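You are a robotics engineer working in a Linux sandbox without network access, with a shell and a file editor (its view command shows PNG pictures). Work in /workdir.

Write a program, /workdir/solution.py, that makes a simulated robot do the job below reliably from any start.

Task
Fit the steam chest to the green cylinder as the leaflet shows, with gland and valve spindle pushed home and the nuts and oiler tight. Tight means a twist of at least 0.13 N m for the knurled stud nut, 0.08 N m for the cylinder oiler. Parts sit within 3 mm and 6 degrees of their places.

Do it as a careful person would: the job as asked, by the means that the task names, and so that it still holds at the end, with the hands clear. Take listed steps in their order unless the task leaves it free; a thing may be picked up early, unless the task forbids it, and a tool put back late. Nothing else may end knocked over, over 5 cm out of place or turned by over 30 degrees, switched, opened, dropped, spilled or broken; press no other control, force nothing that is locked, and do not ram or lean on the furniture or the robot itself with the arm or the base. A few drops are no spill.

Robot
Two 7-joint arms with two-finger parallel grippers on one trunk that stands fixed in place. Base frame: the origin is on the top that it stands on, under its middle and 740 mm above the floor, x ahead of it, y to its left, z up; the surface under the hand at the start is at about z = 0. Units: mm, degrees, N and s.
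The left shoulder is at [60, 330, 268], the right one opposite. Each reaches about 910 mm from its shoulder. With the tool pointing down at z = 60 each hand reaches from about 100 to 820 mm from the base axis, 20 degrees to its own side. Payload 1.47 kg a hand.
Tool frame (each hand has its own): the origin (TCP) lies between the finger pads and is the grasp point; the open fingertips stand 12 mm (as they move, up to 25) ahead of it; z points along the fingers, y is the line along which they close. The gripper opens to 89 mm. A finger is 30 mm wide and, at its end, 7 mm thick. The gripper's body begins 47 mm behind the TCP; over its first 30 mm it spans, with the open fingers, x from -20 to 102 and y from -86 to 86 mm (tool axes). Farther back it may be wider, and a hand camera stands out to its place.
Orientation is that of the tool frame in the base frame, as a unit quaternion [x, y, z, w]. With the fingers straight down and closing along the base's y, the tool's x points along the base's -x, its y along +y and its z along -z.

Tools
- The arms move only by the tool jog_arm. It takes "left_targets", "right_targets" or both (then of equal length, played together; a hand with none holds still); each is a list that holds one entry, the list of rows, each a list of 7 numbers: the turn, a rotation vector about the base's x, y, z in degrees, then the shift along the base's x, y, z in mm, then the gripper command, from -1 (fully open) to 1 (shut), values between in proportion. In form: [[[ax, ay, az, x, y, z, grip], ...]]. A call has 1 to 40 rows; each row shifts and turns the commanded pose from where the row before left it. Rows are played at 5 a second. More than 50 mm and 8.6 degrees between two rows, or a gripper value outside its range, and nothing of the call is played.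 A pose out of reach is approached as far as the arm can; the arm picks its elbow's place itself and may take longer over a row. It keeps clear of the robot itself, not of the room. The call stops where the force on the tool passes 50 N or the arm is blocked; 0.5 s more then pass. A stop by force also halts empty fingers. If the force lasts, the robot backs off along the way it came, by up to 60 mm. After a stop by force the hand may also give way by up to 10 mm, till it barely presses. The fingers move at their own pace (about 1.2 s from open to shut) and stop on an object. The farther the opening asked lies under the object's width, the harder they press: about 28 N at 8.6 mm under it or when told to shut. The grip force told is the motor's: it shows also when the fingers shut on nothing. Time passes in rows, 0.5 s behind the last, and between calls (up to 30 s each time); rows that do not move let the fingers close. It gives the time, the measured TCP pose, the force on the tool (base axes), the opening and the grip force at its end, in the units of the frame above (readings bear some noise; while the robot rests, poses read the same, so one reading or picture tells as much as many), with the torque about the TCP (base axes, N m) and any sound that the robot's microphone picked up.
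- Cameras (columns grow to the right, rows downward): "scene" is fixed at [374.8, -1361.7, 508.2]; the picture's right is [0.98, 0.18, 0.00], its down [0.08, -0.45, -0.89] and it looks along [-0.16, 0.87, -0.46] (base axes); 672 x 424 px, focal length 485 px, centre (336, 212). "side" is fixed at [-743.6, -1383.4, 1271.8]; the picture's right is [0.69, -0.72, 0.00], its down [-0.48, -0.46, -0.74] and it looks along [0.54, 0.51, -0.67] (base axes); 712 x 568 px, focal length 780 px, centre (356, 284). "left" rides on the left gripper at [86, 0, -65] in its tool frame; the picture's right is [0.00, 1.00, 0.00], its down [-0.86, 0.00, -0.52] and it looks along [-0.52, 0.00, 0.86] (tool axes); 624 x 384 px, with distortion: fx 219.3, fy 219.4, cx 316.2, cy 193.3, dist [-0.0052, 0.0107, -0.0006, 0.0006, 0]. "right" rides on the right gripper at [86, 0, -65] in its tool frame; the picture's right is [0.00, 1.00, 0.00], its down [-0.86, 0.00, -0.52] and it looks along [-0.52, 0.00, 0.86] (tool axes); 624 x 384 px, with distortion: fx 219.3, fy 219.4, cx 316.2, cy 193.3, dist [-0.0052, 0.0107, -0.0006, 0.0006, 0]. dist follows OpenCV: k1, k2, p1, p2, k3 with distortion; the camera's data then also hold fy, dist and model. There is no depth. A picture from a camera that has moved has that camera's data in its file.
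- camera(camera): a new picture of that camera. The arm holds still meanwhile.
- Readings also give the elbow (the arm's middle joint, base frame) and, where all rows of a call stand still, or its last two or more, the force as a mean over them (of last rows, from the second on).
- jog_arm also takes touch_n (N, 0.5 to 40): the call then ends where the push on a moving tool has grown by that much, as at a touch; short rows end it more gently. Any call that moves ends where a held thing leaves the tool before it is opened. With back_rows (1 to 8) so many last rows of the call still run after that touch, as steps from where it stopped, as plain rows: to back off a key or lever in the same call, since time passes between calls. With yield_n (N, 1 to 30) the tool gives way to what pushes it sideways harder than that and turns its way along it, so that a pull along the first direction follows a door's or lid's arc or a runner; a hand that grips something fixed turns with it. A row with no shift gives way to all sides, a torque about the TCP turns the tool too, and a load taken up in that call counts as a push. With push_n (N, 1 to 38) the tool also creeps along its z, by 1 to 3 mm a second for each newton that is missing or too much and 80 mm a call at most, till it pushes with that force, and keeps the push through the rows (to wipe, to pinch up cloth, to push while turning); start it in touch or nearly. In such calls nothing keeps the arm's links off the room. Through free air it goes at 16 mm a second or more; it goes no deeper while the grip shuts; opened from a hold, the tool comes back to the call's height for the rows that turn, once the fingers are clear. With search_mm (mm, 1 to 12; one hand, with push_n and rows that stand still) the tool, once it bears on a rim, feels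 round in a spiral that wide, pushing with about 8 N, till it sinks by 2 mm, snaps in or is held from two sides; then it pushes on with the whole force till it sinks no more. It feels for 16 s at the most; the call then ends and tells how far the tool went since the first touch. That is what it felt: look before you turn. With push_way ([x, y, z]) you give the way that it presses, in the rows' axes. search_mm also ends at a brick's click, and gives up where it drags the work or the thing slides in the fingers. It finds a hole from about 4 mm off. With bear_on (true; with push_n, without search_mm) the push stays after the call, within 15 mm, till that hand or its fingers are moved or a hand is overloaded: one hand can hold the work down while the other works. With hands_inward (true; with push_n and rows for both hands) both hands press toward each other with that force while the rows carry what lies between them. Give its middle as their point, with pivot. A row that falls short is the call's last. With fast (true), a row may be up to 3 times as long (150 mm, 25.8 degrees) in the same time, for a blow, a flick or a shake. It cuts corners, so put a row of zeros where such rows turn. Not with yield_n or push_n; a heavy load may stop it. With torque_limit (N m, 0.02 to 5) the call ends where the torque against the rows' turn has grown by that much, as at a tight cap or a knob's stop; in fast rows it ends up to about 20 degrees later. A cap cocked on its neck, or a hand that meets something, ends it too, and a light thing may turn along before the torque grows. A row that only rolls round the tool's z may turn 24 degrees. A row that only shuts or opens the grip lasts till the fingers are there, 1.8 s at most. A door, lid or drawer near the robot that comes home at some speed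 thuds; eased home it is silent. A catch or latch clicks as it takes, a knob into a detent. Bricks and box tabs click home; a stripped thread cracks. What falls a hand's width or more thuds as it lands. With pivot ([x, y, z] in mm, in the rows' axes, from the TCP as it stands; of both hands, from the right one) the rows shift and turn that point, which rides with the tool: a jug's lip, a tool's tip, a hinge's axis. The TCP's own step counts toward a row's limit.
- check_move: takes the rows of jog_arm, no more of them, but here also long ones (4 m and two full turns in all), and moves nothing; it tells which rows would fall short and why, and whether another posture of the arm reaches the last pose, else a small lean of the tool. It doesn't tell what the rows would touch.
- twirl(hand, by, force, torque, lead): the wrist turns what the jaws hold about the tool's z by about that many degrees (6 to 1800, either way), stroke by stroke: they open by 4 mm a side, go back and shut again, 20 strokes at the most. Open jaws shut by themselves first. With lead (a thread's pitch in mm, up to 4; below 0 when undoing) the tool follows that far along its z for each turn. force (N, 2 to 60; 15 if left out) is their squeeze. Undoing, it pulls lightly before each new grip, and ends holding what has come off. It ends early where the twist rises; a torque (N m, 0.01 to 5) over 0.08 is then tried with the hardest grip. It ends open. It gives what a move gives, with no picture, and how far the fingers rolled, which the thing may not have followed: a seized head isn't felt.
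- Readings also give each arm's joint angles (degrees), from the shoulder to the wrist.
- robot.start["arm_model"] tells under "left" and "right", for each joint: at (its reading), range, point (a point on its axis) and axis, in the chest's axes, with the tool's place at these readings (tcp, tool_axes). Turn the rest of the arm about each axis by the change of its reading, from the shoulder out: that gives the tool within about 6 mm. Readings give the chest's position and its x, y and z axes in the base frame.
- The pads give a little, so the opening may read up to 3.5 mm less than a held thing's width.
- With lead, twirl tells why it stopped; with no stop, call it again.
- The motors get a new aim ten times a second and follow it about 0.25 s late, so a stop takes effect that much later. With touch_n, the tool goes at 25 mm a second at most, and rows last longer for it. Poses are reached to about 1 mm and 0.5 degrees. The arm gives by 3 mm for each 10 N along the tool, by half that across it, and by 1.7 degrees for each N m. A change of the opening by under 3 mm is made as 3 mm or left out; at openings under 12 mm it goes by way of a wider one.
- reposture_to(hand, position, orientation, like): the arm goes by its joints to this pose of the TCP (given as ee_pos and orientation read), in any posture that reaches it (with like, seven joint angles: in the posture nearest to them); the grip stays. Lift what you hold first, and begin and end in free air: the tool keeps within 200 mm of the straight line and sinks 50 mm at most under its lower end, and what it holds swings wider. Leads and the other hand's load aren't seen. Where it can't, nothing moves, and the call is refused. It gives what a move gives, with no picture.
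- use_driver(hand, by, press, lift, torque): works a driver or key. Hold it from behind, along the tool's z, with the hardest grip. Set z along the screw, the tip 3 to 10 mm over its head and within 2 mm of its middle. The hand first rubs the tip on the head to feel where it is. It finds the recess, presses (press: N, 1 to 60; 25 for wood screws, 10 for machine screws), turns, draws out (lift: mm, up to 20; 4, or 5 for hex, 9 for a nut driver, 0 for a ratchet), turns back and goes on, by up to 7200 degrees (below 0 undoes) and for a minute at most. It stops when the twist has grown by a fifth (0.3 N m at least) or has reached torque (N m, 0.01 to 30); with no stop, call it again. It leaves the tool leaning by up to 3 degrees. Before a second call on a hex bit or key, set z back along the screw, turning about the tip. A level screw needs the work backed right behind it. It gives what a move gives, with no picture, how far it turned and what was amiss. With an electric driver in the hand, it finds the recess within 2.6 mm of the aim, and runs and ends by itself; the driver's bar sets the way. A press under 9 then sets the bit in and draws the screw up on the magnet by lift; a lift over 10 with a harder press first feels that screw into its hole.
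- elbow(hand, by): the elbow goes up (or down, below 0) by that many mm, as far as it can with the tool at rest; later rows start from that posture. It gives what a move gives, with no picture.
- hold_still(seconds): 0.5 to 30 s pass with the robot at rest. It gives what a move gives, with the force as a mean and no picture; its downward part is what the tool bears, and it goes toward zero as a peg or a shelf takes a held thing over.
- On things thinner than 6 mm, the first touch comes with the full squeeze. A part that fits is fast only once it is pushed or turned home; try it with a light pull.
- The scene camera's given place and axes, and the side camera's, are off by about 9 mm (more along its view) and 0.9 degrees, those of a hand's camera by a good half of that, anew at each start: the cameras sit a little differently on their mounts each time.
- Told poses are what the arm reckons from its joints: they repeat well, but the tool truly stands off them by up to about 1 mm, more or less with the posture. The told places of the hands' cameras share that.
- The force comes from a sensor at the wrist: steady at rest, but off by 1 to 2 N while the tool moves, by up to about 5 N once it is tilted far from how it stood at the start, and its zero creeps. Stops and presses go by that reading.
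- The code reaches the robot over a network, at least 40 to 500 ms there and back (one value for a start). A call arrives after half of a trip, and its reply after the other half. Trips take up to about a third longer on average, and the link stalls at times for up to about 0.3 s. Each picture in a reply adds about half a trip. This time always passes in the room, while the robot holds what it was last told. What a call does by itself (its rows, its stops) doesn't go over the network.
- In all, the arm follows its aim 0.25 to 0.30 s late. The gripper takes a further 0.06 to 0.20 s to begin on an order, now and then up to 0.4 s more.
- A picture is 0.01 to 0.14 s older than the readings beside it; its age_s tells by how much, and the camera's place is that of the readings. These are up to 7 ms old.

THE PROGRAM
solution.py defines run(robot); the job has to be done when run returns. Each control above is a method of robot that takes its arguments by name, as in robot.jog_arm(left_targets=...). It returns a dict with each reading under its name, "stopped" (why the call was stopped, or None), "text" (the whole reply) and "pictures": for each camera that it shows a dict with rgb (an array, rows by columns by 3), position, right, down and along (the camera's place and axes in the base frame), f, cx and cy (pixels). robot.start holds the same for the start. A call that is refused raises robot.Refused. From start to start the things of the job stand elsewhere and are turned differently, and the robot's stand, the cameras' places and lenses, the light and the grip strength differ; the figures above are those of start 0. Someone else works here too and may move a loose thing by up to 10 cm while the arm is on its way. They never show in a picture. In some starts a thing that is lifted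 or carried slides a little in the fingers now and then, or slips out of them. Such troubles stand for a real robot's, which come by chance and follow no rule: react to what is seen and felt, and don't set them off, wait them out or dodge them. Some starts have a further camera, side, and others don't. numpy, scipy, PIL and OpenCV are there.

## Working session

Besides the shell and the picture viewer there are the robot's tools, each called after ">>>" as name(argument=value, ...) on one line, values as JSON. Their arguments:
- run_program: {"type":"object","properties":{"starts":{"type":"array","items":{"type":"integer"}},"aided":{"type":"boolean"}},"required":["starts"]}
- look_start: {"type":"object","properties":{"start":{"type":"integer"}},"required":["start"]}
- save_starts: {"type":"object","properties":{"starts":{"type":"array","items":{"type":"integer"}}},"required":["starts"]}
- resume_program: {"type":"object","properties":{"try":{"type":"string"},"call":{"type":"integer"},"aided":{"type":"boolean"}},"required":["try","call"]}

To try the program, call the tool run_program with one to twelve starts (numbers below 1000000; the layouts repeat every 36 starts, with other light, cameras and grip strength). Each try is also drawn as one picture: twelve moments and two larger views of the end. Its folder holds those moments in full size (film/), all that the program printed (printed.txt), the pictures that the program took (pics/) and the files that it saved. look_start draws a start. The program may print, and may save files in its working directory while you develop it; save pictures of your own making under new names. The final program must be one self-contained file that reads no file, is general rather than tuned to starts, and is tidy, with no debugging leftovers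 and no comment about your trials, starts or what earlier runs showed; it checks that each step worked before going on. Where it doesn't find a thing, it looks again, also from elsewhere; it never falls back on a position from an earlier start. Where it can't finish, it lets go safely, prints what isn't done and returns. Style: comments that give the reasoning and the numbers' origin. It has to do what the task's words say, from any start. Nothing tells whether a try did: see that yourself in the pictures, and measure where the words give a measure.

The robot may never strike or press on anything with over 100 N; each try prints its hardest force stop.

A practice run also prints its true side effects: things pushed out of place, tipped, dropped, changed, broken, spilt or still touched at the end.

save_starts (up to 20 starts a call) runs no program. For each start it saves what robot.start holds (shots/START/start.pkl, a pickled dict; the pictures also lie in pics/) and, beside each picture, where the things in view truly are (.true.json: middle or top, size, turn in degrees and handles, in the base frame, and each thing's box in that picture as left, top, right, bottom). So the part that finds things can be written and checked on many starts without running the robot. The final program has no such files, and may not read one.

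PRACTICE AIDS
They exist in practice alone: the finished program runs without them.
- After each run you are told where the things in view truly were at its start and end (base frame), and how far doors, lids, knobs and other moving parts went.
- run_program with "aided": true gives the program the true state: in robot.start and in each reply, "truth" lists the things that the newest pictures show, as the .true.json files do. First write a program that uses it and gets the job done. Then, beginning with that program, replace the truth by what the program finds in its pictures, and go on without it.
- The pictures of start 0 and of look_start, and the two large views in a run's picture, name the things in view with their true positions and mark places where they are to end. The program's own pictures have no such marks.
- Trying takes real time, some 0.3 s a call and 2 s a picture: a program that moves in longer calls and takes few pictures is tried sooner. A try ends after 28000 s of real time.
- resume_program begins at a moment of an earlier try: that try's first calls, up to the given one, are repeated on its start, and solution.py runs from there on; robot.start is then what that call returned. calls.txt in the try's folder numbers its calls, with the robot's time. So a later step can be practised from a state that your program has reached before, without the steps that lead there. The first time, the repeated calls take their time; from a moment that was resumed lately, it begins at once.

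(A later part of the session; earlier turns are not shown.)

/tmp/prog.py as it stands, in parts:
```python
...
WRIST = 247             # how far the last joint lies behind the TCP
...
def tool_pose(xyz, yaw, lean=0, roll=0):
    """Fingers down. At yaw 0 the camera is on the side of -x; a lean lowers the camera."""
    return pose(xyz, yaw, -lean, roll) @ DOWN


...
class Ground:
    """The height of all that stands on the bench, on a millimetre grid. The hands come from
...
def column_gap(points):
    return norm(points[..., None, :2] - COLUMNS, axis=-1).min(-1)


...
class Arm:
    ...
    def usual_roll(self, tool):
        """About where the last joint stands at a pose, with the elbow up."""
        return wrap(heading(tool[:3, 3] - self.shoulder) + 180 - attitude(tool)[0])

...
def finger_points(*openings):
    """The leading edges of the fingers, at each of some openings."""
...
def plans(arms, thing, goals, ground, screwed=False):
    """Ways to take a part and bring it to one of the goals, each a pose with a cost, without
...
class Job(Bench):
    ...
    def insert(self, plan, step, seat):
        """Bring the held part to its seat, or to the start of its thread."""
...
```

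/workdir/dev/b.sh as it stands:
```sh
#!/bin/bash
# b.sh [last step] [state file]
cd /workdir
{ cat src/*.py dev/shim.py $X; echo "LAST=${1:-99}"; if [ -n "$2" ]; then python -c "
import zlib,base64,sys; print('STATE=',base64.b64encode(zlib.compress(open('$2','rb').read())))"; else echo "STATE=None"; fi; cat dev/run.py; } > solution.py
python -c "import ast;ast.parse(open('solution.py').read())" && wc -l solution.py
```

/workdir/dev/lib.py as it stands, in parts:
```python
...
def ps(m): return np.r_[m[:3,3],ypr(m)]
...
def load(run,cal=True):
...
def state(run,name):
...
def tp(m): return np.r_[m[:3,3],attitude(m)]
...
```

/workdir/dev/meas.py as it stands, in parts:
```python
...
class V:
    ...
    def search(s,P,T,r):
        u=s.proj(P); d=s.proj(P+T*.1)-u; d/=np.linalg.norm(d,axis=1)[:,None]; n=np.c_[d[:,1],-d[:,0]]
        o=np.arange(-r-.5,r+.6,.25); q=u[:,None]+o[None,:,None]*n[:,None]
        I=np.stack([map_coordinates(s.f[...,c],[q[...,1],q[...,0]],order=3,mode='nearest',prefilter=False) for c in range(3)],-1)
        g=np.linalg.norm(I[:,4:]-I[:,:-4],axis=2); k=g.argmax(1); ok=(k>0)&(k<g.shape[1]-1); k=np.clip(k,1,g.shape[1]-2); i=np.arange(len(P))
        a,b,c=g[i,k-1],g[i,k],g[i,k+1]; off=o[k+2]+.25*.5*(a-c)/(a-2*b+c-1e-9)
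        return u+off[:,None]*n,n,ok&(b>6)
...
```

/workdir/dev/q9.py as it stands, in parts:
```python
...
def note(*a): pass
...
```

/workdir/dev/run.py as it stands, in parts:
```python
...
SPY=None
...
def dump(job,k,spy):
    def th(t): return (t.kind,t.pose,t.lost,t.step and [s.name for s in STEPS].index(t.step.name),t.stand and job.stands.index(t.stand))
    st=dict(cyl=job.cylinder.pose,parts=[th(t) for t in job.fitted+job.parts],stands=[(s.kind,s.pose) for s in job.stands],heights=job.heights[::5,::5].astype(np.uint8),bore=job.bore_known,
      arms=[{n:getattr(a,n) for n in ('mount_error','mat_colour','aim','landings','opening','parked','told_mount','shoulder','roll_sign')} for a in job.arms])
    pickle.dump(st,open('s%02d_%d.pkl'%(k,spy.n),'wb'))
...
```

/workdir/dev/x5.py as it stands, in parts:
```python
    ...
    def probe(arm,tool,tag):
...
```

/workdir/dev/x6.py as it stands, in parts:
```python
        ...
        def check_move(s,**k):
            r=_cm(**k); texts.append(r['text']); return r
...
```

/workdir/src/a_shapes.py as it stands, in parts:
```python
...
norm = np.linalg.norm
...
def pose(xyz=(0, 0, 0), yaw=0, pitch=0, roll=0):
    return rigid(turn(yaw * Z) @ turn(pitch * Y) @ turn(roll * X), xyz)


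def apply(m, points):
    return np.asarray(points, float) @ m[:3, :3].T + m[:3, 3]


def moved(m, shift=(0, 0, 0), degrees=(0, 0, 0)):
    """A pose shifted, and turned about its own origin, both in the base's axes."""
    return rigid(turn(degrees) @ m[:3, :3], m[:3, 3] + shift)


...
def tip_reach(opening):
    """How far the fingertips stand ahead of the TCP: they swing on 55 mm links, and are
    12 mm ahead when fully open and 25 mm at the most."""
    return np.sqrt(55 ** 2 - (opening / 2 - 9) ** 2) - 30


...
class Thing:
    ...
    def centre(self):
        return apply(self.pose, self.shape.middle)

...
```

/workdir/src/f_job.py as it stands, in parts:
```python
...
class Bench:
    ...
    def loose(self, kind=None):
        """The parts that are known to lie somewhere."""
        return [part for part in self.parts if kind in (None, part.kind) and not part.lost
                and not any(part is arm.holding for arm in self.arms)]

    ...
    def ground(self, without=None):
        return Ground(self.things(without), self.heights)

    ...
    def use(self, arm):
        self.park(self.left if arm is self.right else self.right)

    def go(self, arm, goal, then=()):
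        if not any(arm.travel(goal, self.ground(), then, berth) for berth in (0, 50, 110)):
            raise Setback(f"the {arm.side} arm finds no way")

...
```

```bash
cd /workdir; for s in 2 11 22 23 24 25 34 30; do echo "#### $s"; grep "=====\|SETBACK\|# " runs/054_start$s/log.txt | grep -v "assembly\|# parts" | sed 's/array//g; s/  */ /g' | cut -c1-150; done
```

```text
#### 2
===== 9 nut 2 [ 108. -397. 6.] 82 411 281 cpu 28 real 139
 # shove nut [ 146.24 -396.87 30.08 -45. -50. 0. ] [-62.35 -36. 0. ]
 # shove nut [ 136.24 -400.55 30.08 -60. -50. 0. ] [-62.35 -36. 0. ]
 # SETBACK there is no grip from which the nut can be fitted
 # make_out nut None
 # make_out nut None
 # SETBACK the nut is not where it was
#### 11
===== 9 nut 2 [213. -36. 6.] 332 216 96 cpu 30 real 158
 # grasp nut (([-0.34, 0.94, 0. ]), 17.6) [ 210.59 -34.67 27. -159. 0. 0. ] 0.0
 # grasp nut (([-0.17, 0.98, 0. ]), 17.6) [ 239.04 116.6 27. -164. 0. 0. ] 0.0
 # FETCHED nut 2
===== 11 nut 4 [ 150. -364. 6.] 96 393 315 cpu 57 real 255
 # grasp nut (([-0.64, -0.77, 0. ]), 17.6) [ 156.28 -366.16 30.78 161. 30. 0. ] 0.0
 # SETBACK the nut slipped out of the fingers
 # make_out nut (([ 314.2 , -368.97, 0. , -169.99, 0. , 0. ]), ([1. , 0.8, 1. ]), False)
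 # grasp nut (([-0.87, -0.5 , 0. ]), 17.6) [ 314.29 -368.83 27. -52.99 0. 0. ] 0.0
 # FETCHED nut 4
#### 22
===== 8 nut 1 [ 201. -295. 6.] 145 357 96 cpu 25 real 130
 # SETBACK there is no grip from which the nut can be fitted
 # make_out nut (([ 200.55, -298.8 , 1.65, 109.66, 3.11, -0. ]), ([0.97, 0.54, 0. ]), True)
 # SETBACK there is no grip from which the nut can be fitted
===== 12 the oiler [ 56. -433. 12.] 103 437 281 cpu 52 real 243
 # grasp oiler (([0., 1., 0.]), 25.6) [ 52.38 -446.26 30.71 73.83 36. 0. ] 0.0
 # grasp oiler (([0., 1., 0.]), 25.6) [ 318.96 -504.29 38.37 -135. 0. 0. ] 0.0
 # FETCHED the oiler
#### 23
===== 2 the slide valve [137. 410. 11.] 111 432 425 cpu 29 real 143
 # grasp valve (([0., 1., 0.]), 28) [ 143.05 414.09 32.76 -144.15 25. 0. ] 0.0
 # FETCHED the slide valve
===== 10 nut 3 [ 107. -254. 6.] 90 275 329 cpu 31 real 174
 # grasp nut (([-0.77, 0.64, 0. ]), 17.6) [ 111.01 -245.57 31.12 -123. 36. 0. ] 0.0
 # grasp nut (([-0.64, 0.77, 0. ]), 17.6) [ 380.65 -285.16 27. -44. 0. 0. ] 0.0
 # SETBACK the nut slipped out of the fingers
 # make_out nut (([ 379.46, -285.3 , 0. , 167.78, 0. , 0. ]), ([0.98, 0.79, 1. ]), False)
 # grasp nut (([-0.77, 0.64, 0. ]), 17.6) [ 379.32 -285.49 27. -139.22 0. 0. ] 0.0
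 # FETCHED nut 3
===== 12 the oiler [386. 18. 12.] 451 386 89 cpu 58 real 285
 # grasp oiler (([0., 1., 0.]), 25.6) [390.28 32.78 29.98 72.44 -43. 0. ] 0.0
 # SETBACK the left arm finds no way
 # grasp oiler (([-0.26, -0.97, 0. ]), 25.6) [384.14 37.35 33.31 52.08 -52.31 -24.98] 0.0
 # grasp oiler (([0., 1., 0.]), 25.6) [ 438.77 -225.85 38.37 177. 0. 0. ] 0.0
 # FETCHED the oiler
#### 24
===== 8 nut 1 [ 165. -430. 6.] 145 460 132 cpu 28 real 125
 # grasp nut (([-0.77, -0.64, 0. ]), 17.6) [ 163.28 -427.97 31.1 127. 25. 0. ] 0.0
 # grasp nut (([-0.87, -0.5 , 0. ]), 17.6) [ 239.91 -694.23 27. -6. 0. 0. ] 0.0
 # FETCHED nut 1
===== 12 the oiler [ 363. -890. 12.] 637 961 461 cpu 48 real 225
 # grasp oiler (([0., 1., 0.]), 25.6) [ 359.37 -887.01 28.38 140.64 -55. 0. ] 0.0
 # grasp oiler (([0., 1., 0.]), 25.6) [ 380.59 -710.48 28.88 -108. 10. -0. ] 0.0
 # grasp oiler (([0., 1., 0.]), 25.6) [ 391.66 -721.82 28.38 -134.56 -55. -0. ] 0.0
 # grasp oiler (([0., 1., 0.]), 25.6) [ 380.66 -708.68 28.88 -91.11 10. -0. ] 0.0
 # grasp oiler (([0., 1., 0.]), 25.6) [ 391.49 -722.35 28.38 -134.88 -55. 0. ] 0.0
 # grasp oiler (([0., 1., 0.]), 25.6) [ 379.87 -708.85 28.88 -90.58 10. 0. ] 0.0
 # SETBACK there is no grip from which the oiler can be fitted
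 # make_out oiler (([ 381.24, -733.16, 11.08, 45.03, 86. , 0. ]), ([0.82, 0.68, 1. ]), False)
 # grasp oiler (([0., 1., 0.]), 25.6) [ 391.86 -722.25 28.38 -135.14 -55. -0. ] 0.0
 # grasp oiler (([0., 1., 0.]), 25.6) [ 380.48 -709.29 28.88 -91.46 10. 0. ] 0.0
 # grasp oiler (([0., 1., 0.]), 25.6) [ 391.78 -722.97 28.38 -135.29 -55. -0. ] 0.0
 # grasp oiler (([0., 1., 0.]), 25.6) [ 379.87 -709.5 28.88 -89.59 10. 0. ] 0.0
 # grasp oiler (([0., 1., 0.]), 25.6) [ 391.31 -722.38 28.38 -134.84 -55. -0. ] 0.0
 # grasp oiler (([0., 1., 0.]), 25.6) [ 380.3 -708.86 28.88 -90.63 10. 0. ] 0.0
 # SETBACK there is no grip from which the oiler can be fitted
#### 25
===== 8 nut 1 [ 189. -302. 6.] 132 357 109 cpu 27 real 116
 # SETBACK there is no grip from which the nut can be fitted
 # make_out nut (([ 189.04, -302.56, 0. , 83.48, 0. , 0. ]), ([1. , 0.61, 1. ]), False)
 # SETBACK there is no grip from which the nut can be fitted
===== 11 nut 4 [ 382. -668. 6.] 467 769 391 cpu 58 real 296
 # grasp nut (([0., 1., 0.]), 17.6) [ 382.61 -667.04 27. 171. 0. 0. ] 0.0
 # FETCHED nut 4
#### 34
===== 8 nut 1 [ 213. -300. 6.] 156 368 85 cpu 28 real 143
 # grasp nut (([-0.94, -0.34, 0. ]), 17.6) [ 211.43 -290.58 29.45 99. -55. 0. ] 0.0
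 # SETBACK the nut slipped out of the fingers
 # make_out nut (([ 228.67, -254.28, -3.17, -81.72, 0. , 0. ]), ([0.8 , 0.76, 1. ]), True)
 # make_out nut (([ 229.13, -252.65, -1.37, -106.75, 10.51, 0. ]), ([0.91, 0.75, 0. ]), True)
 # grasp nut (([0., 1., 0.]), 17.6) [ 228.66 -254.85 30.52 -109.81 25. 0. ] 0.0
 # make_out nut (([ 300.11, -121.82, -3.49, -152.32, 0. , 0. ]), ([0.78, 0.75, 1. ]), True)
 # grasp nut (([-0.5 , 0.87, 0. ]), 17.6) [ 300.36 -121.49 26.51 -116.32 0. 0. ] 0.0
 # FETCHED nut 1
===== 9 nut 2 [ 166. -405. 6.] 129 437 141 cpu 87 real 348
 # grasp nut (([-0.64, -0.77, 0. ]), 17.6) [ 165.38 -404.34 31.19 135. 30. 0. ] 0.0
 # grasp nut (([-0.5 , -0.87, 0. ]), 17.6) [ 380.78 -558.32 27. 6. 0. 0. ] 0.0
 # FETCHED nut 2
===== 12 the oiler [ 178. -752. 12.] 438 772 429 cpu 104 real 411
 # grasp oiler (([0., 1., 0.]), 25.6) [ 179.17 -740.1 28.38 79.79 -55. -0. ] 0.0
 # grasp oiler (([-0.26, 0.97, 0. ]), 25.6) [ 420.01 -638.02 38.37 9. 0. 0. ] 0.0
 # FETCHED the oiler
#### 30
```

```bash
cd /workdir; for s in 22 25; do echo "#### $s"; sed -n '/===== 8/,/SETBACK/p' runs/054_start$s/log.txt | cut -c1-200 | sed 's/hand would fall short//; s/degrees//' | head -40; done; echo '#### 2';  sed -n '/===== 9/,/SETBACK/p' runs/054_start2/log.txt | cut -c1-200 | sed 's/hand would fall short//; s/degrees//' | head -50
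```

```text
#### 22
===== 8 nut 1 [ 201. -295.    6.] 145 357 96 cpu 25 real 130
49 check left 10 every row is in reach
50 110s jog_a l 24  [ 160.8  690.3  300.1 -120.1    0.     0.3] e [0.8 0.3 0.1] F [0.4, 0.3, 0.0] T [-0.05, 0.05, -0.01] w 89.0 J7 29.4 el 437  
51 check right 12 right : row 11 (row 11: the arm would meet the robot's body; short by 23.0 mm and 0.0 ; another posture of the arm reaches the last pose)
52 check left 21 left : row 15, 16, 17, 19, 20 (row 15: the arm would meet the other arm; short by 26.0 mm and 4.0 ; another posture of the arm reaches the las
53 check right 12 right : row 10, 11, 12 (row 10: the arm would meet the robot's body; short by 19.0 mm and 0.0 ; no clear posture reaches the last pose from he
54 check left 21 left : row 15, 16, 17, 18, 19, 20, 21 (row 15: the arm would meet the other arm; short by 35.0 mm and 5.0 ; no clear posture reaches the last 
55 check right 12 right : row 10, 11, 12 (row 10: the arm would meet the robot's body; short by 67.0 mm and 0.0 ; no clear posture reaches the last pose from he
56 check right 16 right : row 14, 15, 16 (row 14: the arm would meet the robot's body; short by 46.0 mm and 0.0 ; no clear posture reaches the last pose from he
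57 check left 21 left : row 15, 16, 17, 18, 19, 20, 21 (row 15: the arm would meet the other arm; short by 35.0 mm and 4.0 ; no clear posture reaches the last 
58 check right 12 right : row 10, 11, 12 (row 10: the arm would meet the robot's body; short by 93.0 mm and 0.0 ; no clear posture reaches the last pose from he
59 check left 21 left : row 15, 16, 17, 18, 19, 20, 21 (row 15: the arm would meet the other arm; short by 32.0 mm and 4.0 ; no clear posture reaches the last 
60 check right 12 right : row 12 (row 12: the arm would meet the robot's body; short by 11.0 mm and 0.0 ; no clear posture reaches the last pose from here; it d
61 check left 20 left : row 20 (row 20: the arm would meet the robot's body; short by 12.0 mm and 0.0 ; no clear posture reaches the last pose from here; it do
62 check right 15 right : row 15 (row 15: the arm would meet the robot's body; short by 23.0 mm and 0.0 ; no clear posture reaches the last pose from here; it d
63 check right 12 right : row 12 (row 12: the arm would meet the robot's body; short by 21.0 mm and 0.0 ; no clear posture reaches the last pose from here; it d
64 check right 13 right : row 13 (row 13: the arm would meet the robot's body; short by 36.0 mm and 0.0 ; no clear posture reaches the last pose from here)
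65 check left 21 left : row 21 (row 21: the arm would meet the robot's body; short by 38.0 mm and 0.0 ; no clear posture reaches the last pose from here)
66 check left 21 left : row 21 (row 21: the arm would meet the robot's body; short by 23.0 mm and 0.0 ; no clear posture reaches the last pose from here; it do
67 check left 18 left : row 18 (row 18: the arm would meet the robot's body; short by 23.0 mm and 0.0 ; no clear posture reaches the last pose from here; it do
68 check left 27 left : row 27 (row 27: the arm would meet the robot's body; short by 23.0 mm and 0.0 ; no clear posture reaches the last pose from here; it do
69 check right 16 right : row 14, 15, 16 (row 14: the arm would meet the robot's body; short by 4.0 mm and 0.0 ; no clear posture reaches the last pose from her
70 check right 12 right : row 12 (row 12: the arm would meet the robot's body; short by 77.0 mm and 0.0 ; no clear posture reaches the last pose from here; it d
71 check left 19 left : row 19 (row 19: the arm would meet the robot's body; short by 77.0 mm and 0.0 ; no clear posture reaches the last pose from here; it do
   # SETBACK there is no grip from which the nut can be fitted
#### 25
===== 8 nut 1 [ 189. -302.    6.] 132 357 109 cpu 27 real 116
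49 check left 10 every row is in reach
50 106s jog_a l 23  [ 161.1  690.5  300.3 -120.1   -0.1   -0.1] e [1.1 0.5 0.3] F [0.1, -0.3, 0.1] T [0.04, 0.02, -0.01] w 88.8 J7 27.5 el 450  
51 check right 13 right : row 12 (row 12: the arm would meet the robot's body; short by 14.0 mm and 0.0 ; another posture of the arm reaches the last pose)
52 check left 20 left : row 19 (row 19: the arm would meet the robot's body; short by 13.0 mm and 0.0 ; another posture of the arm reaches the last pose)
53 check right 13 right : row 12 (row 12: the arm would meet the robot's body; short by 34.0 mm and 0.0 ; another posture of the arm reaches the last pose)
54 check left 21 left : row 19, 20, 21 (row 19: the arm would meet the other arm; short by 36.0 mm and 0.0 ; another posture of the arm reaches the last pose)
55 check right 12 right : row 11 (row 11: the arm would meet the robot's body; short by 41.0 mm and 0.0 ; another posture of the arm reaches the last pose)
56 check right 14 right : row 13 (row 13: the arm would meet the robot's body; short by 39.0 mm and 0.0 ; another posture of the arm reaches the last pose)
57 check right 14 right : row 13 (row 13: the arm would meet the robot's body; short by 32.0 mm and 0.0 ; another posture of the arm reaches the last pose)
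58 check right 12 right : row 11 (row 11: the arm would meet the robot's body; short by 36.0 mm and 0.0 ; another posture of the arm reaches the last pose)
59 check left 20 left : row 16, 18, 19, 20 (row 16: the arm would meet the other arm; short by 20.0 mm and 2.0 ; another posture of the arm reaches the last po
60 check left 21 left : row 15, 16, 20 (row 15: the arm would meet the other arm; short by 22.0 mm and 3.0 ; another posture of the arm reaches the last pose)
61 check right 15 right : row 14 (row 14: the arm would meet the robot's body; short by 42.0 mm and 0.0 ; another posture of the arm reaches the last pose)
62 check left 20 left : row 18, 19 (row 18: the arm would meet the other arm; short by 40.0 mm and 0.0 ; another posture of the arm reaches the last pose)
63 check right 14 right : row 13, 14 (row 13: the arm would meet the robot's body; short by 45.0 mm and 0.0 ; no clear posture reaches the last pose from here; 
64 check left 17 left : row 16 (row 16: the arm would meet the robot's body; short by 36.0 mm and 0.0 ; another posture of the arm reaches the last pose)
65 check left 27 left : row 22, 26 (row 22: the arm would meet the other arm; short by 15.0 mm and 5.0 ; another posture of the arm reaches the last pose)
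66 check right 11 right : row 10 (row 10: the arm would meet the robot's body; short by 24.0 mm and 0.0 ; another posture of the arm reaches the last pose)
67 check right 15 right : row 14 (row 14: the arm would meet the robot's body; short by 45.0 mm and 0.0 ; another posture of the arm reaches the last pose)
68 check left 17 left : row 15, 16, 17 (row 15: the arm would meet the other arm; short by 29.0 mm and 0.0 ; no clear posture reaches the last pose from here; 
69 check left 27 left : row 24, 25, 26, 27 (row 24: joint 7 at its end (1 is at the shoulder); short by 21.0 mm and 6.0 ; another posture of the arm reaches th
70 check right 11 right : row 10, 11 (row 10: the arm would meet the robot's body; short by 59.0 mm and 0.0 ; no clear posture reaches the last pose from here; 
71 check left 20 left : row 18, 19 (row 18: the arm would meet the other arm; short by 31.0 mm and 0.0 ; another posture of the arm reaches the last pose)
72 check left 18 left : row 14, 17 (row 14: the arm would meet the other arm; short by 17.0 mm and 3.0 ; another posture of the arm reaches the last pose)
73 check left 27 left : row 22, 23, 26 (row 22: the arm would meet the other arm; short by 25.0 mm and 8.0 ; another posture of the arm reaches the last pose)
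74 check right 13 right : row 12, 13 (row 12: the arm would meet the robot's body; short by 45.0 mm and 0.0 ; no clear posture reaches the last pose from here; 
75 check left 20 left : row 15, 16, 17, 18, 19, 20 (row 15: the arm would meet the other arm; short by 3.0 mm and 0.0 ; no clear posture reaches the last pose 
76 check left 21 left : row 15, 16, 17, 19, 20, 21 (row 15: the arm would meet the other arm; short by 6.0 mm and 1.0 ; no clear posture reaches the last pose 
77 check left 18 left : row 16, 17, 18 (row 16: the arm would meet the other arm; short by 46.0 mm and 0.0 ; another posture of the arm reaches the last pose)
78 check left 27 left : row 25, 26, 27 (row 25: the arm would meet the other arm; short by 44.0 mm and 0.0 ; another posture of the arm reaches the last pose)
79 check right 15 right : row 14, 15 (row 14: the arm would meet the robot's body; short by 57.0 mm and 0.0 ; no clear posture reaches the last pose from here; 
80 check right 16 right : row 14, 15, 16 (row 14: the arm would meet the robot's body; short by 6.0 mm and 0.0 ; no clear posture reaches the last pose from her
81 check right 13 right : row 11, 12, 13 (row 11: the arm would meet the robot's body; short by 6.0 mm and 0.0 ; no clear posture reaches the last pose from her
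82 check left 18 left : row 14, 15, 16, 17, 18 (row 14: the arm would meet the other arm; short by 27.0 mm and 8.0 ; no clear posture reaches the last pose fro
83 check left 26 left : row 21, 22, 23, 24, 25, 26 (row 21: the arm would meet the other arm; short by 11.0 mm and 4.0 ; no clear posture reaches the last pose
84 check right 11 right : row 9, 10, 11 (row 9: the arm would meet the robot's body; short by 9.0 mm and 0.0 ; no clear posture reaches the last pose from here;
85 check left 20 left : row 15, 16, 19, 20 (row 15: the arm would meet the other arm; short by 42.0 mm and 6.0 ; no clear posture reaches the last pose from he
86 check left 20 left : row 15, 16, 17, 18, 19, 20 (row 15: the arm would meet the other arm; short by 18.0 mm and 3.0 ; no clear posture reaches the last pose
87 check left 26 left : row 21, 22, 23, 24, 25, 26 (row 21: the arm would meet the other arm; short by 39.0 mm and 13.0 ; no clear posture reaches the last pos
#### 2
===== 9 nut 2 [ 108. -397.    6.] 82 411 281 cpu 28 real 139
46 check left 13 every row is in reach
47 104s jog_a l 29  [ 159.6  690.9  300.8 -119.9   -0.     0.2] e [-0.4  0.9  0.8] F [-0.1, 0.1, 0.2] T [-0.02, -0.02, 0.01] w 88.8 J7 35.1 el 399  
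48 check right 15 every row is in reach
49 113s jog_a r 38  [ 130.6 -450.3   61.8  -67.2  -55.1   -0.1] e [-0.2 -0.4 -0.3] F [0.5, -1.0, -0.4] T [0.15, 0.09, 0.02] w 31.3 J7 -175.4 el 550  
50 camera right
51 check right 2 right : row 1 (row 1: the arm would meet the robot's body; short by 9.0 mm and 0.0 ; another posture of the arm reaches the last pose)
52 check right 23 right : row 22 (row 22: the arm would meet the robot's body; short by 9.0 mm and 0.0 ; another posture of the arm reaches the last pose)
53 check right 16 right : row 14, 15, 16 (row 14: the arm would meet the robot's body; short by 34.0 mm and 0.0 ; another posture of the arm reaches the last po
54 check right 16 right : row 14, 15, 16 (row 14: the arm would meet the robot's body; short by 35.0 mm and 0.0 ; no clear posture reaches the last pose from he
55 check right 3 right : row 2 (row 2: the arm would meet the robot's body; short by 11.0 mm and 0.0 ; another posture of the arm reaches the last pose)
56 check right 23 right : row 22 (row 22: the arm would meet the robot's body; short by 13.0 mm and 0.0 ; another posture of the arm reaches the last pose)
57 check right 20 right : row 20 (row 20: the arm would meet the robot's body; short by 69.0 mm and 0.0 ; no clear posture reaches the last pose from here)
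58 check right 12 right : row 12 (row 12: the arm would meet the robot's body; short by 69.0 mm and 0.0 ; no clear posture reaches the last pose from here)
59 check right 11 right : row 11 (row 11: the arm would meet the robot's body; short by 56.0 mm and 0.0 ; another posture of the arm reaches the last pose)
60 check right 20 right : row 20 (row 20: the arm would meet the robot's body; short by 56.0 mm and 0.0 ; another posture of the arm reaches the last pose)
61 check right 4 every row is in reach
62 122s jog_a r 3  [ 176.  -426.6   65.5  -45.2  -50.    -0.3] e [-0.   0.1  0.1] F [0.4, -0.5, -0.9] T [0.13, 0.15, 0.01] w 0.0 J7 -175.4 el 556  
   # shove nut [ 146.24 -396.87   30.08  -45.    -50.      0.  ] [-62.35 -36.     0.  ]
63 126s jog_a r 14 {'touch_n': 5} [ 147.1 -397.8   30.8  -45.3  -50.    -0.2] e [ 0.9 -0.9  0.7] F [0.7, -0.5, -0.4] T [0.08, 0.11, 0.04] w 0.0 J7 -173.9 el 553  
64 128s jog_a r 18 {'touch_n': 7} [ 128.4 -408.9   31.1  -45.3  -50.    -0.2] e [44.3 24.2  0.9] F [0.0, -0.3, -0.3] T [0.06, 0.03, -0.02] w 0.0 J7 -175.1 el 554 stopped in row 7 (right hand): the for
65 130s jog_a r 6  [ 162.4 -435.8   66.1  -45.1  -50.1   -0.2] e [-0.2  0.4 -0.3] F [0.6, -0.5, -0.3] T [0.09, 0.09, 0.02] w 0.0 J7 -175.7 el 556  
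66 check right 4 every row is in reach
67 135s jog_a r 4  [ 119.6 -458.    59.5  -67.4  -55.1    0.7] e [-0.7  0.5 -1. ] F [0.7, -1.2, -0.9] T [0.22, 0.12, 0.04] w 32.0 J7 -171.8 el 545  
68 camera right
69 check right 3 right : row 2 (row 2: the arm would meet the robot's body; short by 15.0 mm and 0.0 ; another posture of the arm reaches the last pose)
70 check right 23 right : row 22 (row 22: the arm would meet the robot's body; short by 15.0 mm and 0.0 ; another posture of the arm reaches the last pose)
71 check right 3 right : row 2 (row 2: the arm would meet the robot's body; short by 8.0 mm and 0.0 ; another posture of the arm reaches the last pose)
72 check right 23 right : row 22 (row 22: the arm would meet the robot's body; short by 10.0 mm and 0.0 ; another posture of the arm reaches the last pose)
73 check right 20 right : row 20 (row 20: the arm would meet the robot's body; short by 69.0 mm and 0.0 ; another posture of the arm reaches the last pose)
74 check right 12 right : row 12 (row 12: the arm would meet the robot's body; short by 71.0 mm and 0.0 ; another posture of the arm reaches the last pose)
75 check right 4 right : row 4 (row 4: the arm would meet the robot's body; short by 56.0 mm and 0.0 ; another posture of the arm reaches the last pose)
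76 check right 22 right : row 22 (row 22: the arm would meet the robot's body; short by 54.0 mm and 0.0 ; another posture of the arm reaches the last pose)
77 check right 3 every row is in reach
78 144s jog_a r 2  [ 157.9 -437.1   65.4  -60.3  -49.9   -0.4] e [ 0.6 -0.1 -0. ] F [0.6, -0.8, -0.1] T [0.09, 0.07, 0.04] w 0.0 J7 -174.1 el 558  
   # shove nut [ 136.24 -400.55   30.08  -60.    -50.      0.  ] [-62.35 -36.     0.  ]
79 147s jog_a r 14 {'touch_n': 5} [ 137.  -400.7   31.   -60.2  -49.9   -0.2] e [ 0.8 -0.2  0.9] F [-0.2, -1.1, -0.2] T [0.13, 0.01, -0.07] w 0.0 J7 -172.4 el 555  
80 151s jog_a r 18 {'touch_n': 7} [  73.6 -436.9   30.6  -60.4  -49.7   -0.4] e [-0.5 -0.3  0.2] F [0.1, -0.3, -0.6] T [0.12, 0.06, 0.0] w 0.0 J7 -176.1 el 554  
81 153s jog_a r 6  [  99.6 -470.9   66.2  -60.3  -49.9   -0.4] e [ 0.2 -0.3  0.3] F [0.1, -0.7, -0.4] T [0.11, 0.06, -0.01] w 0.0 J7 -175.3 el 555  
82 check right 19 right : row 16, 17, 18, 19 (row 16: joint 1, 2 at its end (1 is at the shoulder); short by 51.0 mm and 0.0 ; another posture of the arm reache
83 check right 13 every row is in reach
84 173s jog_a r 37  [  36.9 -485.9   61.4 -100.   -55.2    0. ] e [-1.4 -0.5  0.4] F [0.3, -0.8, -0.3] T [0.1, 0.03, 0.1] w 32.0 J7 -150.1 el 486  
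85 camera right
86 check right 14 right : row 13, 14 (row 13: the arm would meet the robot's body; short by 21.0 mm and 0.0 ; another posture of the arm reaches the last pose)
87 check right 22 right : row 15, 16, 17, 18, 19, 20, 21, 22 (row 15: joint 1, 7 at its end (1 is at the shoulder); short by 2.0 mm and 6.0 ; another posture of
88 check right 14 right : row 13, 14 (row 13: the arm would meet the robot's body; short by 15.0 mm and 0.0 ; another posture of the arm reaches the last pose)
89 check right 22 right : row 15, 16, 17, 18, 19, 20, 21, 22 (row 15: joint 1, 7 at its end (1 is at the shoulder); short by 2.0 mm and 6.0 ; another posture of
90 check right 4 right : row 3, 4 (row 3: the arm would meet the robot's body; short by 21.0 mm and 0.0 ; another posture of the arm reaches the last pose)
91 check right 23 right : row 15, 16, 17, 18, 19, 20, 21, 22, 23 (row 15: joint 1, 7 at its end (1 is at the shoulder); short by 2.0 mm and 5.0 ; another postur
   # SETBACK there is no grip from which the nut can be fitted
```

```bash
cd /workdir/dev; cat > x12.py <<'E'
import re as _re
def _probe(job,arm,spot,leans,yaws):
    R=SPY.r; res={}
    for lean in leans:
        row=''
        for yaw in yaws:
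            tool=tool_pose(np.r_[spot,3+15*np.sin(np.radians(abs(lean)))],yaw,lean)@pose(-tip_reach(arm.opening)*Z)
            rows=arm.rows(arm.aim,[moved(tool,(60,0,120)),tool],1e4,180)
            t=R.check_move(**{arm.side+'_targets':[rows]})['text']
            m=_re.search(r'short by ([\d.]+) mm',t); res[lean,yaw]=t
            row+='  OK ' if 'fall short' not in t else ' %s%-3d'%('A' if 'another posture' in t else 'j' if 'joint' in t else '.',float(m[1]) if m else -1)
        SPY.note('%4d'%lean,row)
    SPY.note('    ',''.join('%4d '%y for y in yaws)); return res
def _work(job,errors):
    job.heights=None; out={}
    g=Ground([],np.full(Ground.SIZE,150,np.float32))
    job.ground=lambda without=None:g
    for arm in (job.right,job.left):
        job.use(arm); arm.opening=30
        job.go(arm,tool_pose((330,-280,220),180 if arm is job.right else 120))
        SPY.note('joints',arm.reply[arm.side+'_joint angles'])
        for spot in ((200,-298),(189,-302),(109,-398))[:3 if arm is job.right else 2]:
            SPY.note('SPOT',arm.side,spot)
            out[arm.side,spot]=_probe(job,arm,spot,(-55,-40,-20,0,20,36),range(0,360,20))
    pickle.dump(out,open('probe.pkl','wb'))
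Job.work=_work
E
X=dev/x12.py ./b.sh
```

```text
2626 solution.py
```

>>> run_program(starts=[22], aided=true)

```text
start 22: the program ran to its end; ended at 121 s after 550 calls; force stops 0; side effects: none; picture: runs/055_start22/film.png
truly, at the start (base frame, mm): copper gasket middle [139.0, 15.0, 21.0], turned -89.0 degrees; steam chest middle [468.0, 26.0, 13.0], turned -38.0 degrees; slide valve middle [339.0, 14.0, 11.0], turned 72.0 degrees; brass gland middle [410.0, -177.0, 10.0], turned -24.0 degrees; valve spindle middle [250.0, -619.0, 25.0], turned -106.0 degrees; copper gasket middle [235.0, 17.0, 21.0], turned -89.0 degrees; chest cover middle [160.0, -196.0, 13.0], turned -175.0 degrees; cylinder oiler middle [56.0, -438.0, 12.0], turned 77.0 degrees; knurled stud nut middle [201.0, -298.0, 6.0], turned 108.0 degrees; knurled stud nut middle [450.0, -126.0, 6.0], turned -115.0 degrees; knurled stud nut middle [392.0, -126.0, 6.0], turned 178.0 degrees; knurled stud nut middle [307.0, -421.0, 6.0], turned -29.0 degrees; leaflet middle [600.0, -396.0, 133.0], turned -93.0 degrees; green cylinder middle [296.0, -304.0, 65.0], turned -90.0 degrees; gasket rack middle [187.0, 16.0, 10.0], turned -89.0 degrees; spindle rest middle [248.0, -621.0, 14.0], turned -106.0 degrees
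truly, at the end (base frame, mm): copper gasket middle [139.0, 15.0, 21.0], turned -89.0 degrees; steam chest middle [468.0, 26.0, 13.0], turned -38.0 degrees; slide valve middle [339.0, 14.0, 11.0], turned 72.0 degrees; brass gland middle [410.0, -177.0, 10.0], turned -24.0 degrees; valve spindle middle [250.0, -619.0, 25.0], turned -106.0 degrees; copper gasket middle [235.0, 17.0, 21.0], turned -89.0 degrees; chest cover middle [160.0, -196.0, 13.0], turned -175.0 degrees; cylinder oiler middle [56.0, -438.0, 12.0], turned 77.0 degrees; knurled stud nut middle [201.0, -298.0, 6.0], turned 108.0 degrees; knurled stud nut middle [450.0, -126.0, 6.0], turned -115.0 degrees; knurled stud nut middle [392.0, -126.0, 6.0], turned 178.0 degrees; knurled stud nut middle [307.0, -421.0, 6.0], turned -29.0 degrees; spindle rest middle [248.0, -621.0, 14.0], turned -106.0 degrees; double gear middle [6.0, -935.0, 19.0], turned -56.0 degrees; steel spoke middle [256.0, 381.0, 22.0], turned 1.0 degrees
Not fitted: the first gasket, the slide valve, the chest, the gland, the valve spindle, the second gasket, the cover, nut 1, nut 2, nut 3, nut 4, the oiler.
120 s; real 213 cpu 2
```

```bash
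cd /workdir; r=$(ls -d runs/055*); grep -v "check \|jog_a" $r/log.txt | cut -c1-130; python - <<E
import pickle,re,collections
o=pickle.load(open('$r/probe.pkl','rb'))
c=collections.Counter(re.sub(r'[-\d.]+','#',t) for d in o.values() for t in d.values())
for t,n in c.most_common(12): print(n,t[:330])
E
```

```text
joints [-3.5, -40.8, 12.3, 152.2, 8.6, 68.3, 2.4]
SPOT right (200, -298)
 -55   OK   OK   OK   OK   OK   OK  .22  .49  j44  j64  j64  j55  j38  .40   OK   OK   OK   OK 
 -40   OK   OK   OK   OK   OK   OK  .27  j73  j26  .49  .49  j45  j124 .34   OK   OK   OK   OK 
 -20   OK   OK   OK   OK   OK  A10  j44  j88  j121 j19  .17  .5   j102 j58  .18   OK   OK   OK 
   0  .75  .85  j74  A50  A43  j43  j43  A42  A42  A42  A42  A41  A41  A41  j41  j41  A41  A42 
  20  j5   j13  j135 j102 j61  .20   OK   OK   OK   OK   OK   OK   OK   OK   OK  j43  j86  j121
  36  j26  j33  j19  j124 .32   OK   OK   OK   OK   OK   OK   OK   OK   OK   OK  .25  j83  j9  
        0   20   40   60   80  100  120  140  160  180  200  220  240  260  280  300  320  340 
SPOT right (189, -302)
 -55   OK   OK   OK   OK   OK   OK  .52  .67  j49  j69  j70  .64  j44  .49   OK   OK   OK   OK 
 -40   OK   OK   OK   OK   OK   OK  .38  j76  j31  j54  j55  .48  j128 .39  .20   OK   OK   OK 
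 -20  .10  .11  .8    OK   OK  .22  j55  j96  j129 j9   j11  .15  j110 j69  j27   OK   OK   OK 
   0  .103 .101 j83  j61  j55  j55  j55  A55  A55  A54  A54  A54  A54  j54  j54  j54  j54  j54 
  20  j9   .18  j3   .123 j71  .28   OK   OK   OK   OK   OK   OK   OK   OK  .21  j54  j96  j128
  36  j29  .38  j22  j130 .38  .22   OK   OK   OK   OK   OK   OK   OK   OK  A21  .35  j89  j10 
        0   20   40   60   80  100  120  140  160  180  200  220  240  260  280  300  320  340 
SPOT right (109, -398)
 -55  .56  .64  .77  .117 .15  .43  .80  .102 .131 j137 .132 .118 .71  .57  A31   OK  A24  .42 
 -40  .63  .70  .78  .122 .21  .43  .69  .91  j110 j108 .102 .64  .74  .64  .48  .13  .31  .50 
 -20  .23  .78  .123 .4   .11  .37  .53  .62  .70  .69  .60  .24  .20  .71  .91  .110 .4   .15 
   0  .50  .127 .6   .10  .5   j107 .129 .134 .131 .4   .115 .7   .18  .130 .124 .8   .23  .37 
  20  .71  .38  .28  .133 .74  .57  .11  .41  .57  .70  .76  .108 .7   .14  .23  .38  .51  .63 
  36  .95  .59  .30  .80  .66  A49   OK  .32  .52  .64  .70  .85  .133 .9   .26  .47  .63  .80 
        0   20   40   60   80  100  120  140  160  180  200  220  240  260  280  300  320  340 
joints [47.7, 49.8, 39.1, 52.5, -29.0, 85.8, 17.9]
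SPOT left (200, -298)
 -55  .15   OK   OK   OK   OK   OK  .27  .40  .51  .59  .62  .64  .65  .65  .76  .81  .54  .36 
 -40  A7    OK   OK   OK   OK   OK  .127 .26  .38  .44  .48  .45  .49  .59  .69  .74  .49  .32 
 -20   OK   OK   OK   OK   OK  .17  .112 .124 .8   .12  .7   .5   .15  .36  .50  .60  A30  A9  
   0  .3   .73  .43  .28  .29  .32  .34  .22  .22  .21  .22  .22  .22  .34  .70  .101 .23  .16 
  20  .7   .6   .6   .51  .59  .64  .61  A57  A39   OK   OK   OK   OK   OK  .15  .123 .31  .20 
  36  .44  .45  .83  .85  .86  .84  .82  .76  .71  A64   OK   OK   OK   OK   OK  .29  .45  .45 
        0   20   40   60   80  100  120  140  160  180  200  220  240  260  280  300  320  340 
SPOT left (189, -302)
 -55  .14   OK   OK   OK   OK   OK  .49  .48  .58  .66  .69  .71  .72  .73  .83  .86  .59  .38 
 -40  A7    OK   OK   OK   OK   OK  .14  .32  .44  .50  .54  .52  .52  .64  .76  .81  .53  .34 
 -20  .14  .14  .6    OK   OK  .96  .129 .3   .19  .18  .15  .12  .19  .40  .55  .66  A33  A10 
   0  .8   .96  .61  .59  .59  .52  .53  .55  .56  .45  .45  .45  .45  .56  .88  .122 .31  .21 
  20  .18  .13  .13  .56  .66  .68  .66  A60  A43   OK   OK   OK   OK   OK  .59  .136 .36  .25 
  36  .50  .53  .90  .92  .93  .89  .89  .83  .78  A70   OK   OK   OK   OK  .7   .2   .52  .51 
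        0   20   40   60   80  100  120  140  160  180  200  220  240  260  280  300  320  340 
135 every row is in reach
59 right hand would fall short: row #, # (row #: the arm would meet the robot's body; short by # mm and # degrees; no clear posture reaches the last pose from here)
42 right hand would fall short: row # (row #: the arm would meet the robot's body; short by # mm and # degrees; no clear posture reaches the last pose from here)
38 left hand would fall short: row #, # (row #: the arm would meet the other arm; short by # mm and # degrees; no clear posture reaches the last pose from here)
37 right hand would fall short: row # (row #: joint #, # at its end (# is at the shoulder); short by # mm and # degrees; no clear posture reaches the last pose from here; it does with the tool turned by [#, #, #] degrees about the base axes)
37 left hand would fall short: row # (row #: the arm would meet the other arm; short by # mm and # degrees; no clear posture reaches the last pose from here; it does with the tool turned by [#, #, #] degrees about the base axes)
33 right hand would fall short: row # (row #: the arm would meet the robot's body; short by # mm and # degrees; no clear posture reaches the last pose from here; it does with the tool turned by [#, #, #] degrees about the base axes)
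31 left hand would fall short: row #, # (row #: the arm is stretched; short by # mm and # degrees; no clear posture reaches the last pose from here)
21 left hand would fall short: row #, # (row #: the arm is stretched; short by # mm and # degrees; no clear posture reaches the last pose from here; it does with the tool turned by [#, #, #] degrees about the base axes)
21 left hand would fall short: row #, # (row #: the arm would meet the other arm; short by # mm and # degrees; no clear posture reaches the last pose from here; it does with the tool turned by [#, #, #] degrees about the base axes)
17 right hand would fall short: row # (row #: joint #, # at its end (# is at the shoulder); short by # mm and # degrees; another posture of the arm reaches the last pose)
16 right hand would fall short: row #, # (row #: joint #, # at its end (# is at the shoulder); short by # mm and # degrees; no clear posture reaches the last pose from here)
```

```bash
cd /workdir/dev; ls ../runs/054_start2/*.pkl | grep /s; cat > /tmp/a8.py <<'E'
import sys; sys.path.insert(0,'/workdir/dev')
from lib import *
def show(run,st,xy,drop=(),n=14,kind='nut'):
    job=state(run,st)
    job.parts=[p for p in job.parts if p.kind not in drop]
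    nut=min(job.loose(kind),key=lambda p:norm(p.centre[:2]-xy)); g=job.ground(nut); print(run,ps(nut.pose))
    for a in job.arms: a.parked=True
    goals=[(pose((400,-420,0),y),0) for y in range(0,360,45)]
    seen=set()
    for pl in plans(job.arms,nut,goals,g):
        t=nut.pose@pl.grip; k=(pl.arm.side,tuple(tp(t)[3:].round()))
        if k in seen: continue
        seen.add(k); w=apply(t,-WRIST*Z); f=apply(t,finger_points(pl.opening))
        print(' ',pl.arm.side,tp(t).round(),pl.opening,'wristgap',column_gap(w[None])[0].round(),'fingergap',column_gap(f).min().round(),'roll',pl.arm.usual_roll(t).round())
        if len(seen)>=n: break
if __name__=='__main__':
    D=('gasket','valve','chest','gland','spindle','cover')
    show('054_start2','s09',(109,-398),D); show('054_start22','s08',(200,-298),D); show('054_start25','s08',(189,-302),D)
E
python /tmp/a8.py
```

```text
../runs/054_start2/s09_45.pkl
054_start2 [ 108.19 -396.66   -0.      3.      0.      0.  ]
054_start22 [ 201.08 -295.34    0.     -7.      0.      0.  ]
  right [ 199. -286.   28.  103.  -55.    0.] 31.6 wristgap 259.0 fingergap 115.0 roll 95.0
  right [ 200. -290.   31.  103.  -43.    0.] 25.6 wristgap 228.0 fingergap 119.0 roll 93.0
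  right [ 197. -287.   28.  113.  -55.    0.] 31.6 wristgap 237.0 fingergap 115.0 roll 85.0
  right [ 199. -290.   31.  113.  -43.    0.] 25.6 wristgap 208.0 fingergap 118.0 roll 83.0
  right [ 200. -293.   31.  -67.   36.    0.] 25.6 wristgap 190.0 fingergap 118.0 roll -98.0
  left [ 197. -287.   28.  113.  -55.    0.] 31.6 wristgap 237.0 fingergap 115.0 roll -10.0
  right [ 196. -287.   28.  123.  -55.    0.] 25.6 wristgap 214.0 fingergap 119.0 roll 74.0
  left [ 199. -290.   31.  113.  -43.    0.] 25.6 wristgap 208.0 fingergap 118.0 roll -10.0
  right [ 198. -291.   31.  123.  -43.    0.] 25.6 wristgap 186.0 fingergap 119.0 roll 73.0
  right [ 199. -308.   28.  -97.  -55.    0.] 25.6 wristgap 213.0 fingergap 118.0 roll -74.0
  left [ 200. -293.   31.  -67.   36.    0.] 25.6 wristgap 190.0 fingergap 118.0 roll 170.0
  left [ 196. -287.   28.  123.  -55.    0.] 25.6 wristgap 214.0 fingergap 119.0 roll -21.0
  left [ 198. -291.   31.  123.  -43.    0.] 25.6 wristgap 186.0 fingergap 119.0 roll -20.0
  right [ 195. -288.   28.  133.  -55.    0.] 25.6 wristgap 190.0 fingergap 118.0 roll 64.0
054_start25 [ 188.85 -302.48    0.      0.      0.      0.  ]
  right [ 189. -293.   28.   90.  -55.    0.] 31.6 wristgap 272.0 fingergap 100.0 roll 106.0
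  right [ 189. -297.   31.   90.  -43.    0.] 31.6 wristgap 239.0 fingergap 100.0 roll 104.0
  left [ 189. -293.   28.   90.  -55.    0.] 31.6 wristgap 272.0 fingergap 100.0 roll 12.0
  right [ 189. -302.   31. -100.   30.    0.] 25.6 wristgap 212.0 fingergap 100.0 roll -68.0
  right [ 189. -302.   31.   80.  -30.    0.] 25.6 wristgap 212.0 fingergap 100.0 roll 112.0
  right [ 187. -293.   28.  100.  -55.    0.] 31.6 wristgap 253.0 fingergap 102.0 roll 96.0
  right [ 187. -306.   31.   70.  -20.    0.] 25.6 wristgap 187.0 fingergap 98.0 roll 121.0
  right [ 189. -300.   31.  -90.   36.    0.] 31.6 wristgap 218.0 fingergap 100.0 roll -77.0
  left [ 189. -297.   31.   90.  -43.    0.] 31.6 wristgap 239.0 fingergap 100.0 roll 12.0
  right [ 188. -304.   31. -100.   25.    0.] 25.6 wristgap 195.0 fingergap 100.0 roll -69.0
  right [ 187. -308.   31. -110.   20.    0.] 25.6 wristgap 185.0 fingergap 97.0 roll -60.0
  right [ 190. -296.   30.   80.  -20.    0.] 25.6 wristgap 186.0 fingergap 103.0 roll 115.0
  right [ 189. -300.   31. -100.   20.    0.] 25.6 wristgap 183.0 fingergap 101.0 roll -67.0
  right [ 189. -296.   31.  -90.   30.    0.] 31.6 wristgap 204.0 fingergap 100.0 roll -75.0
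```

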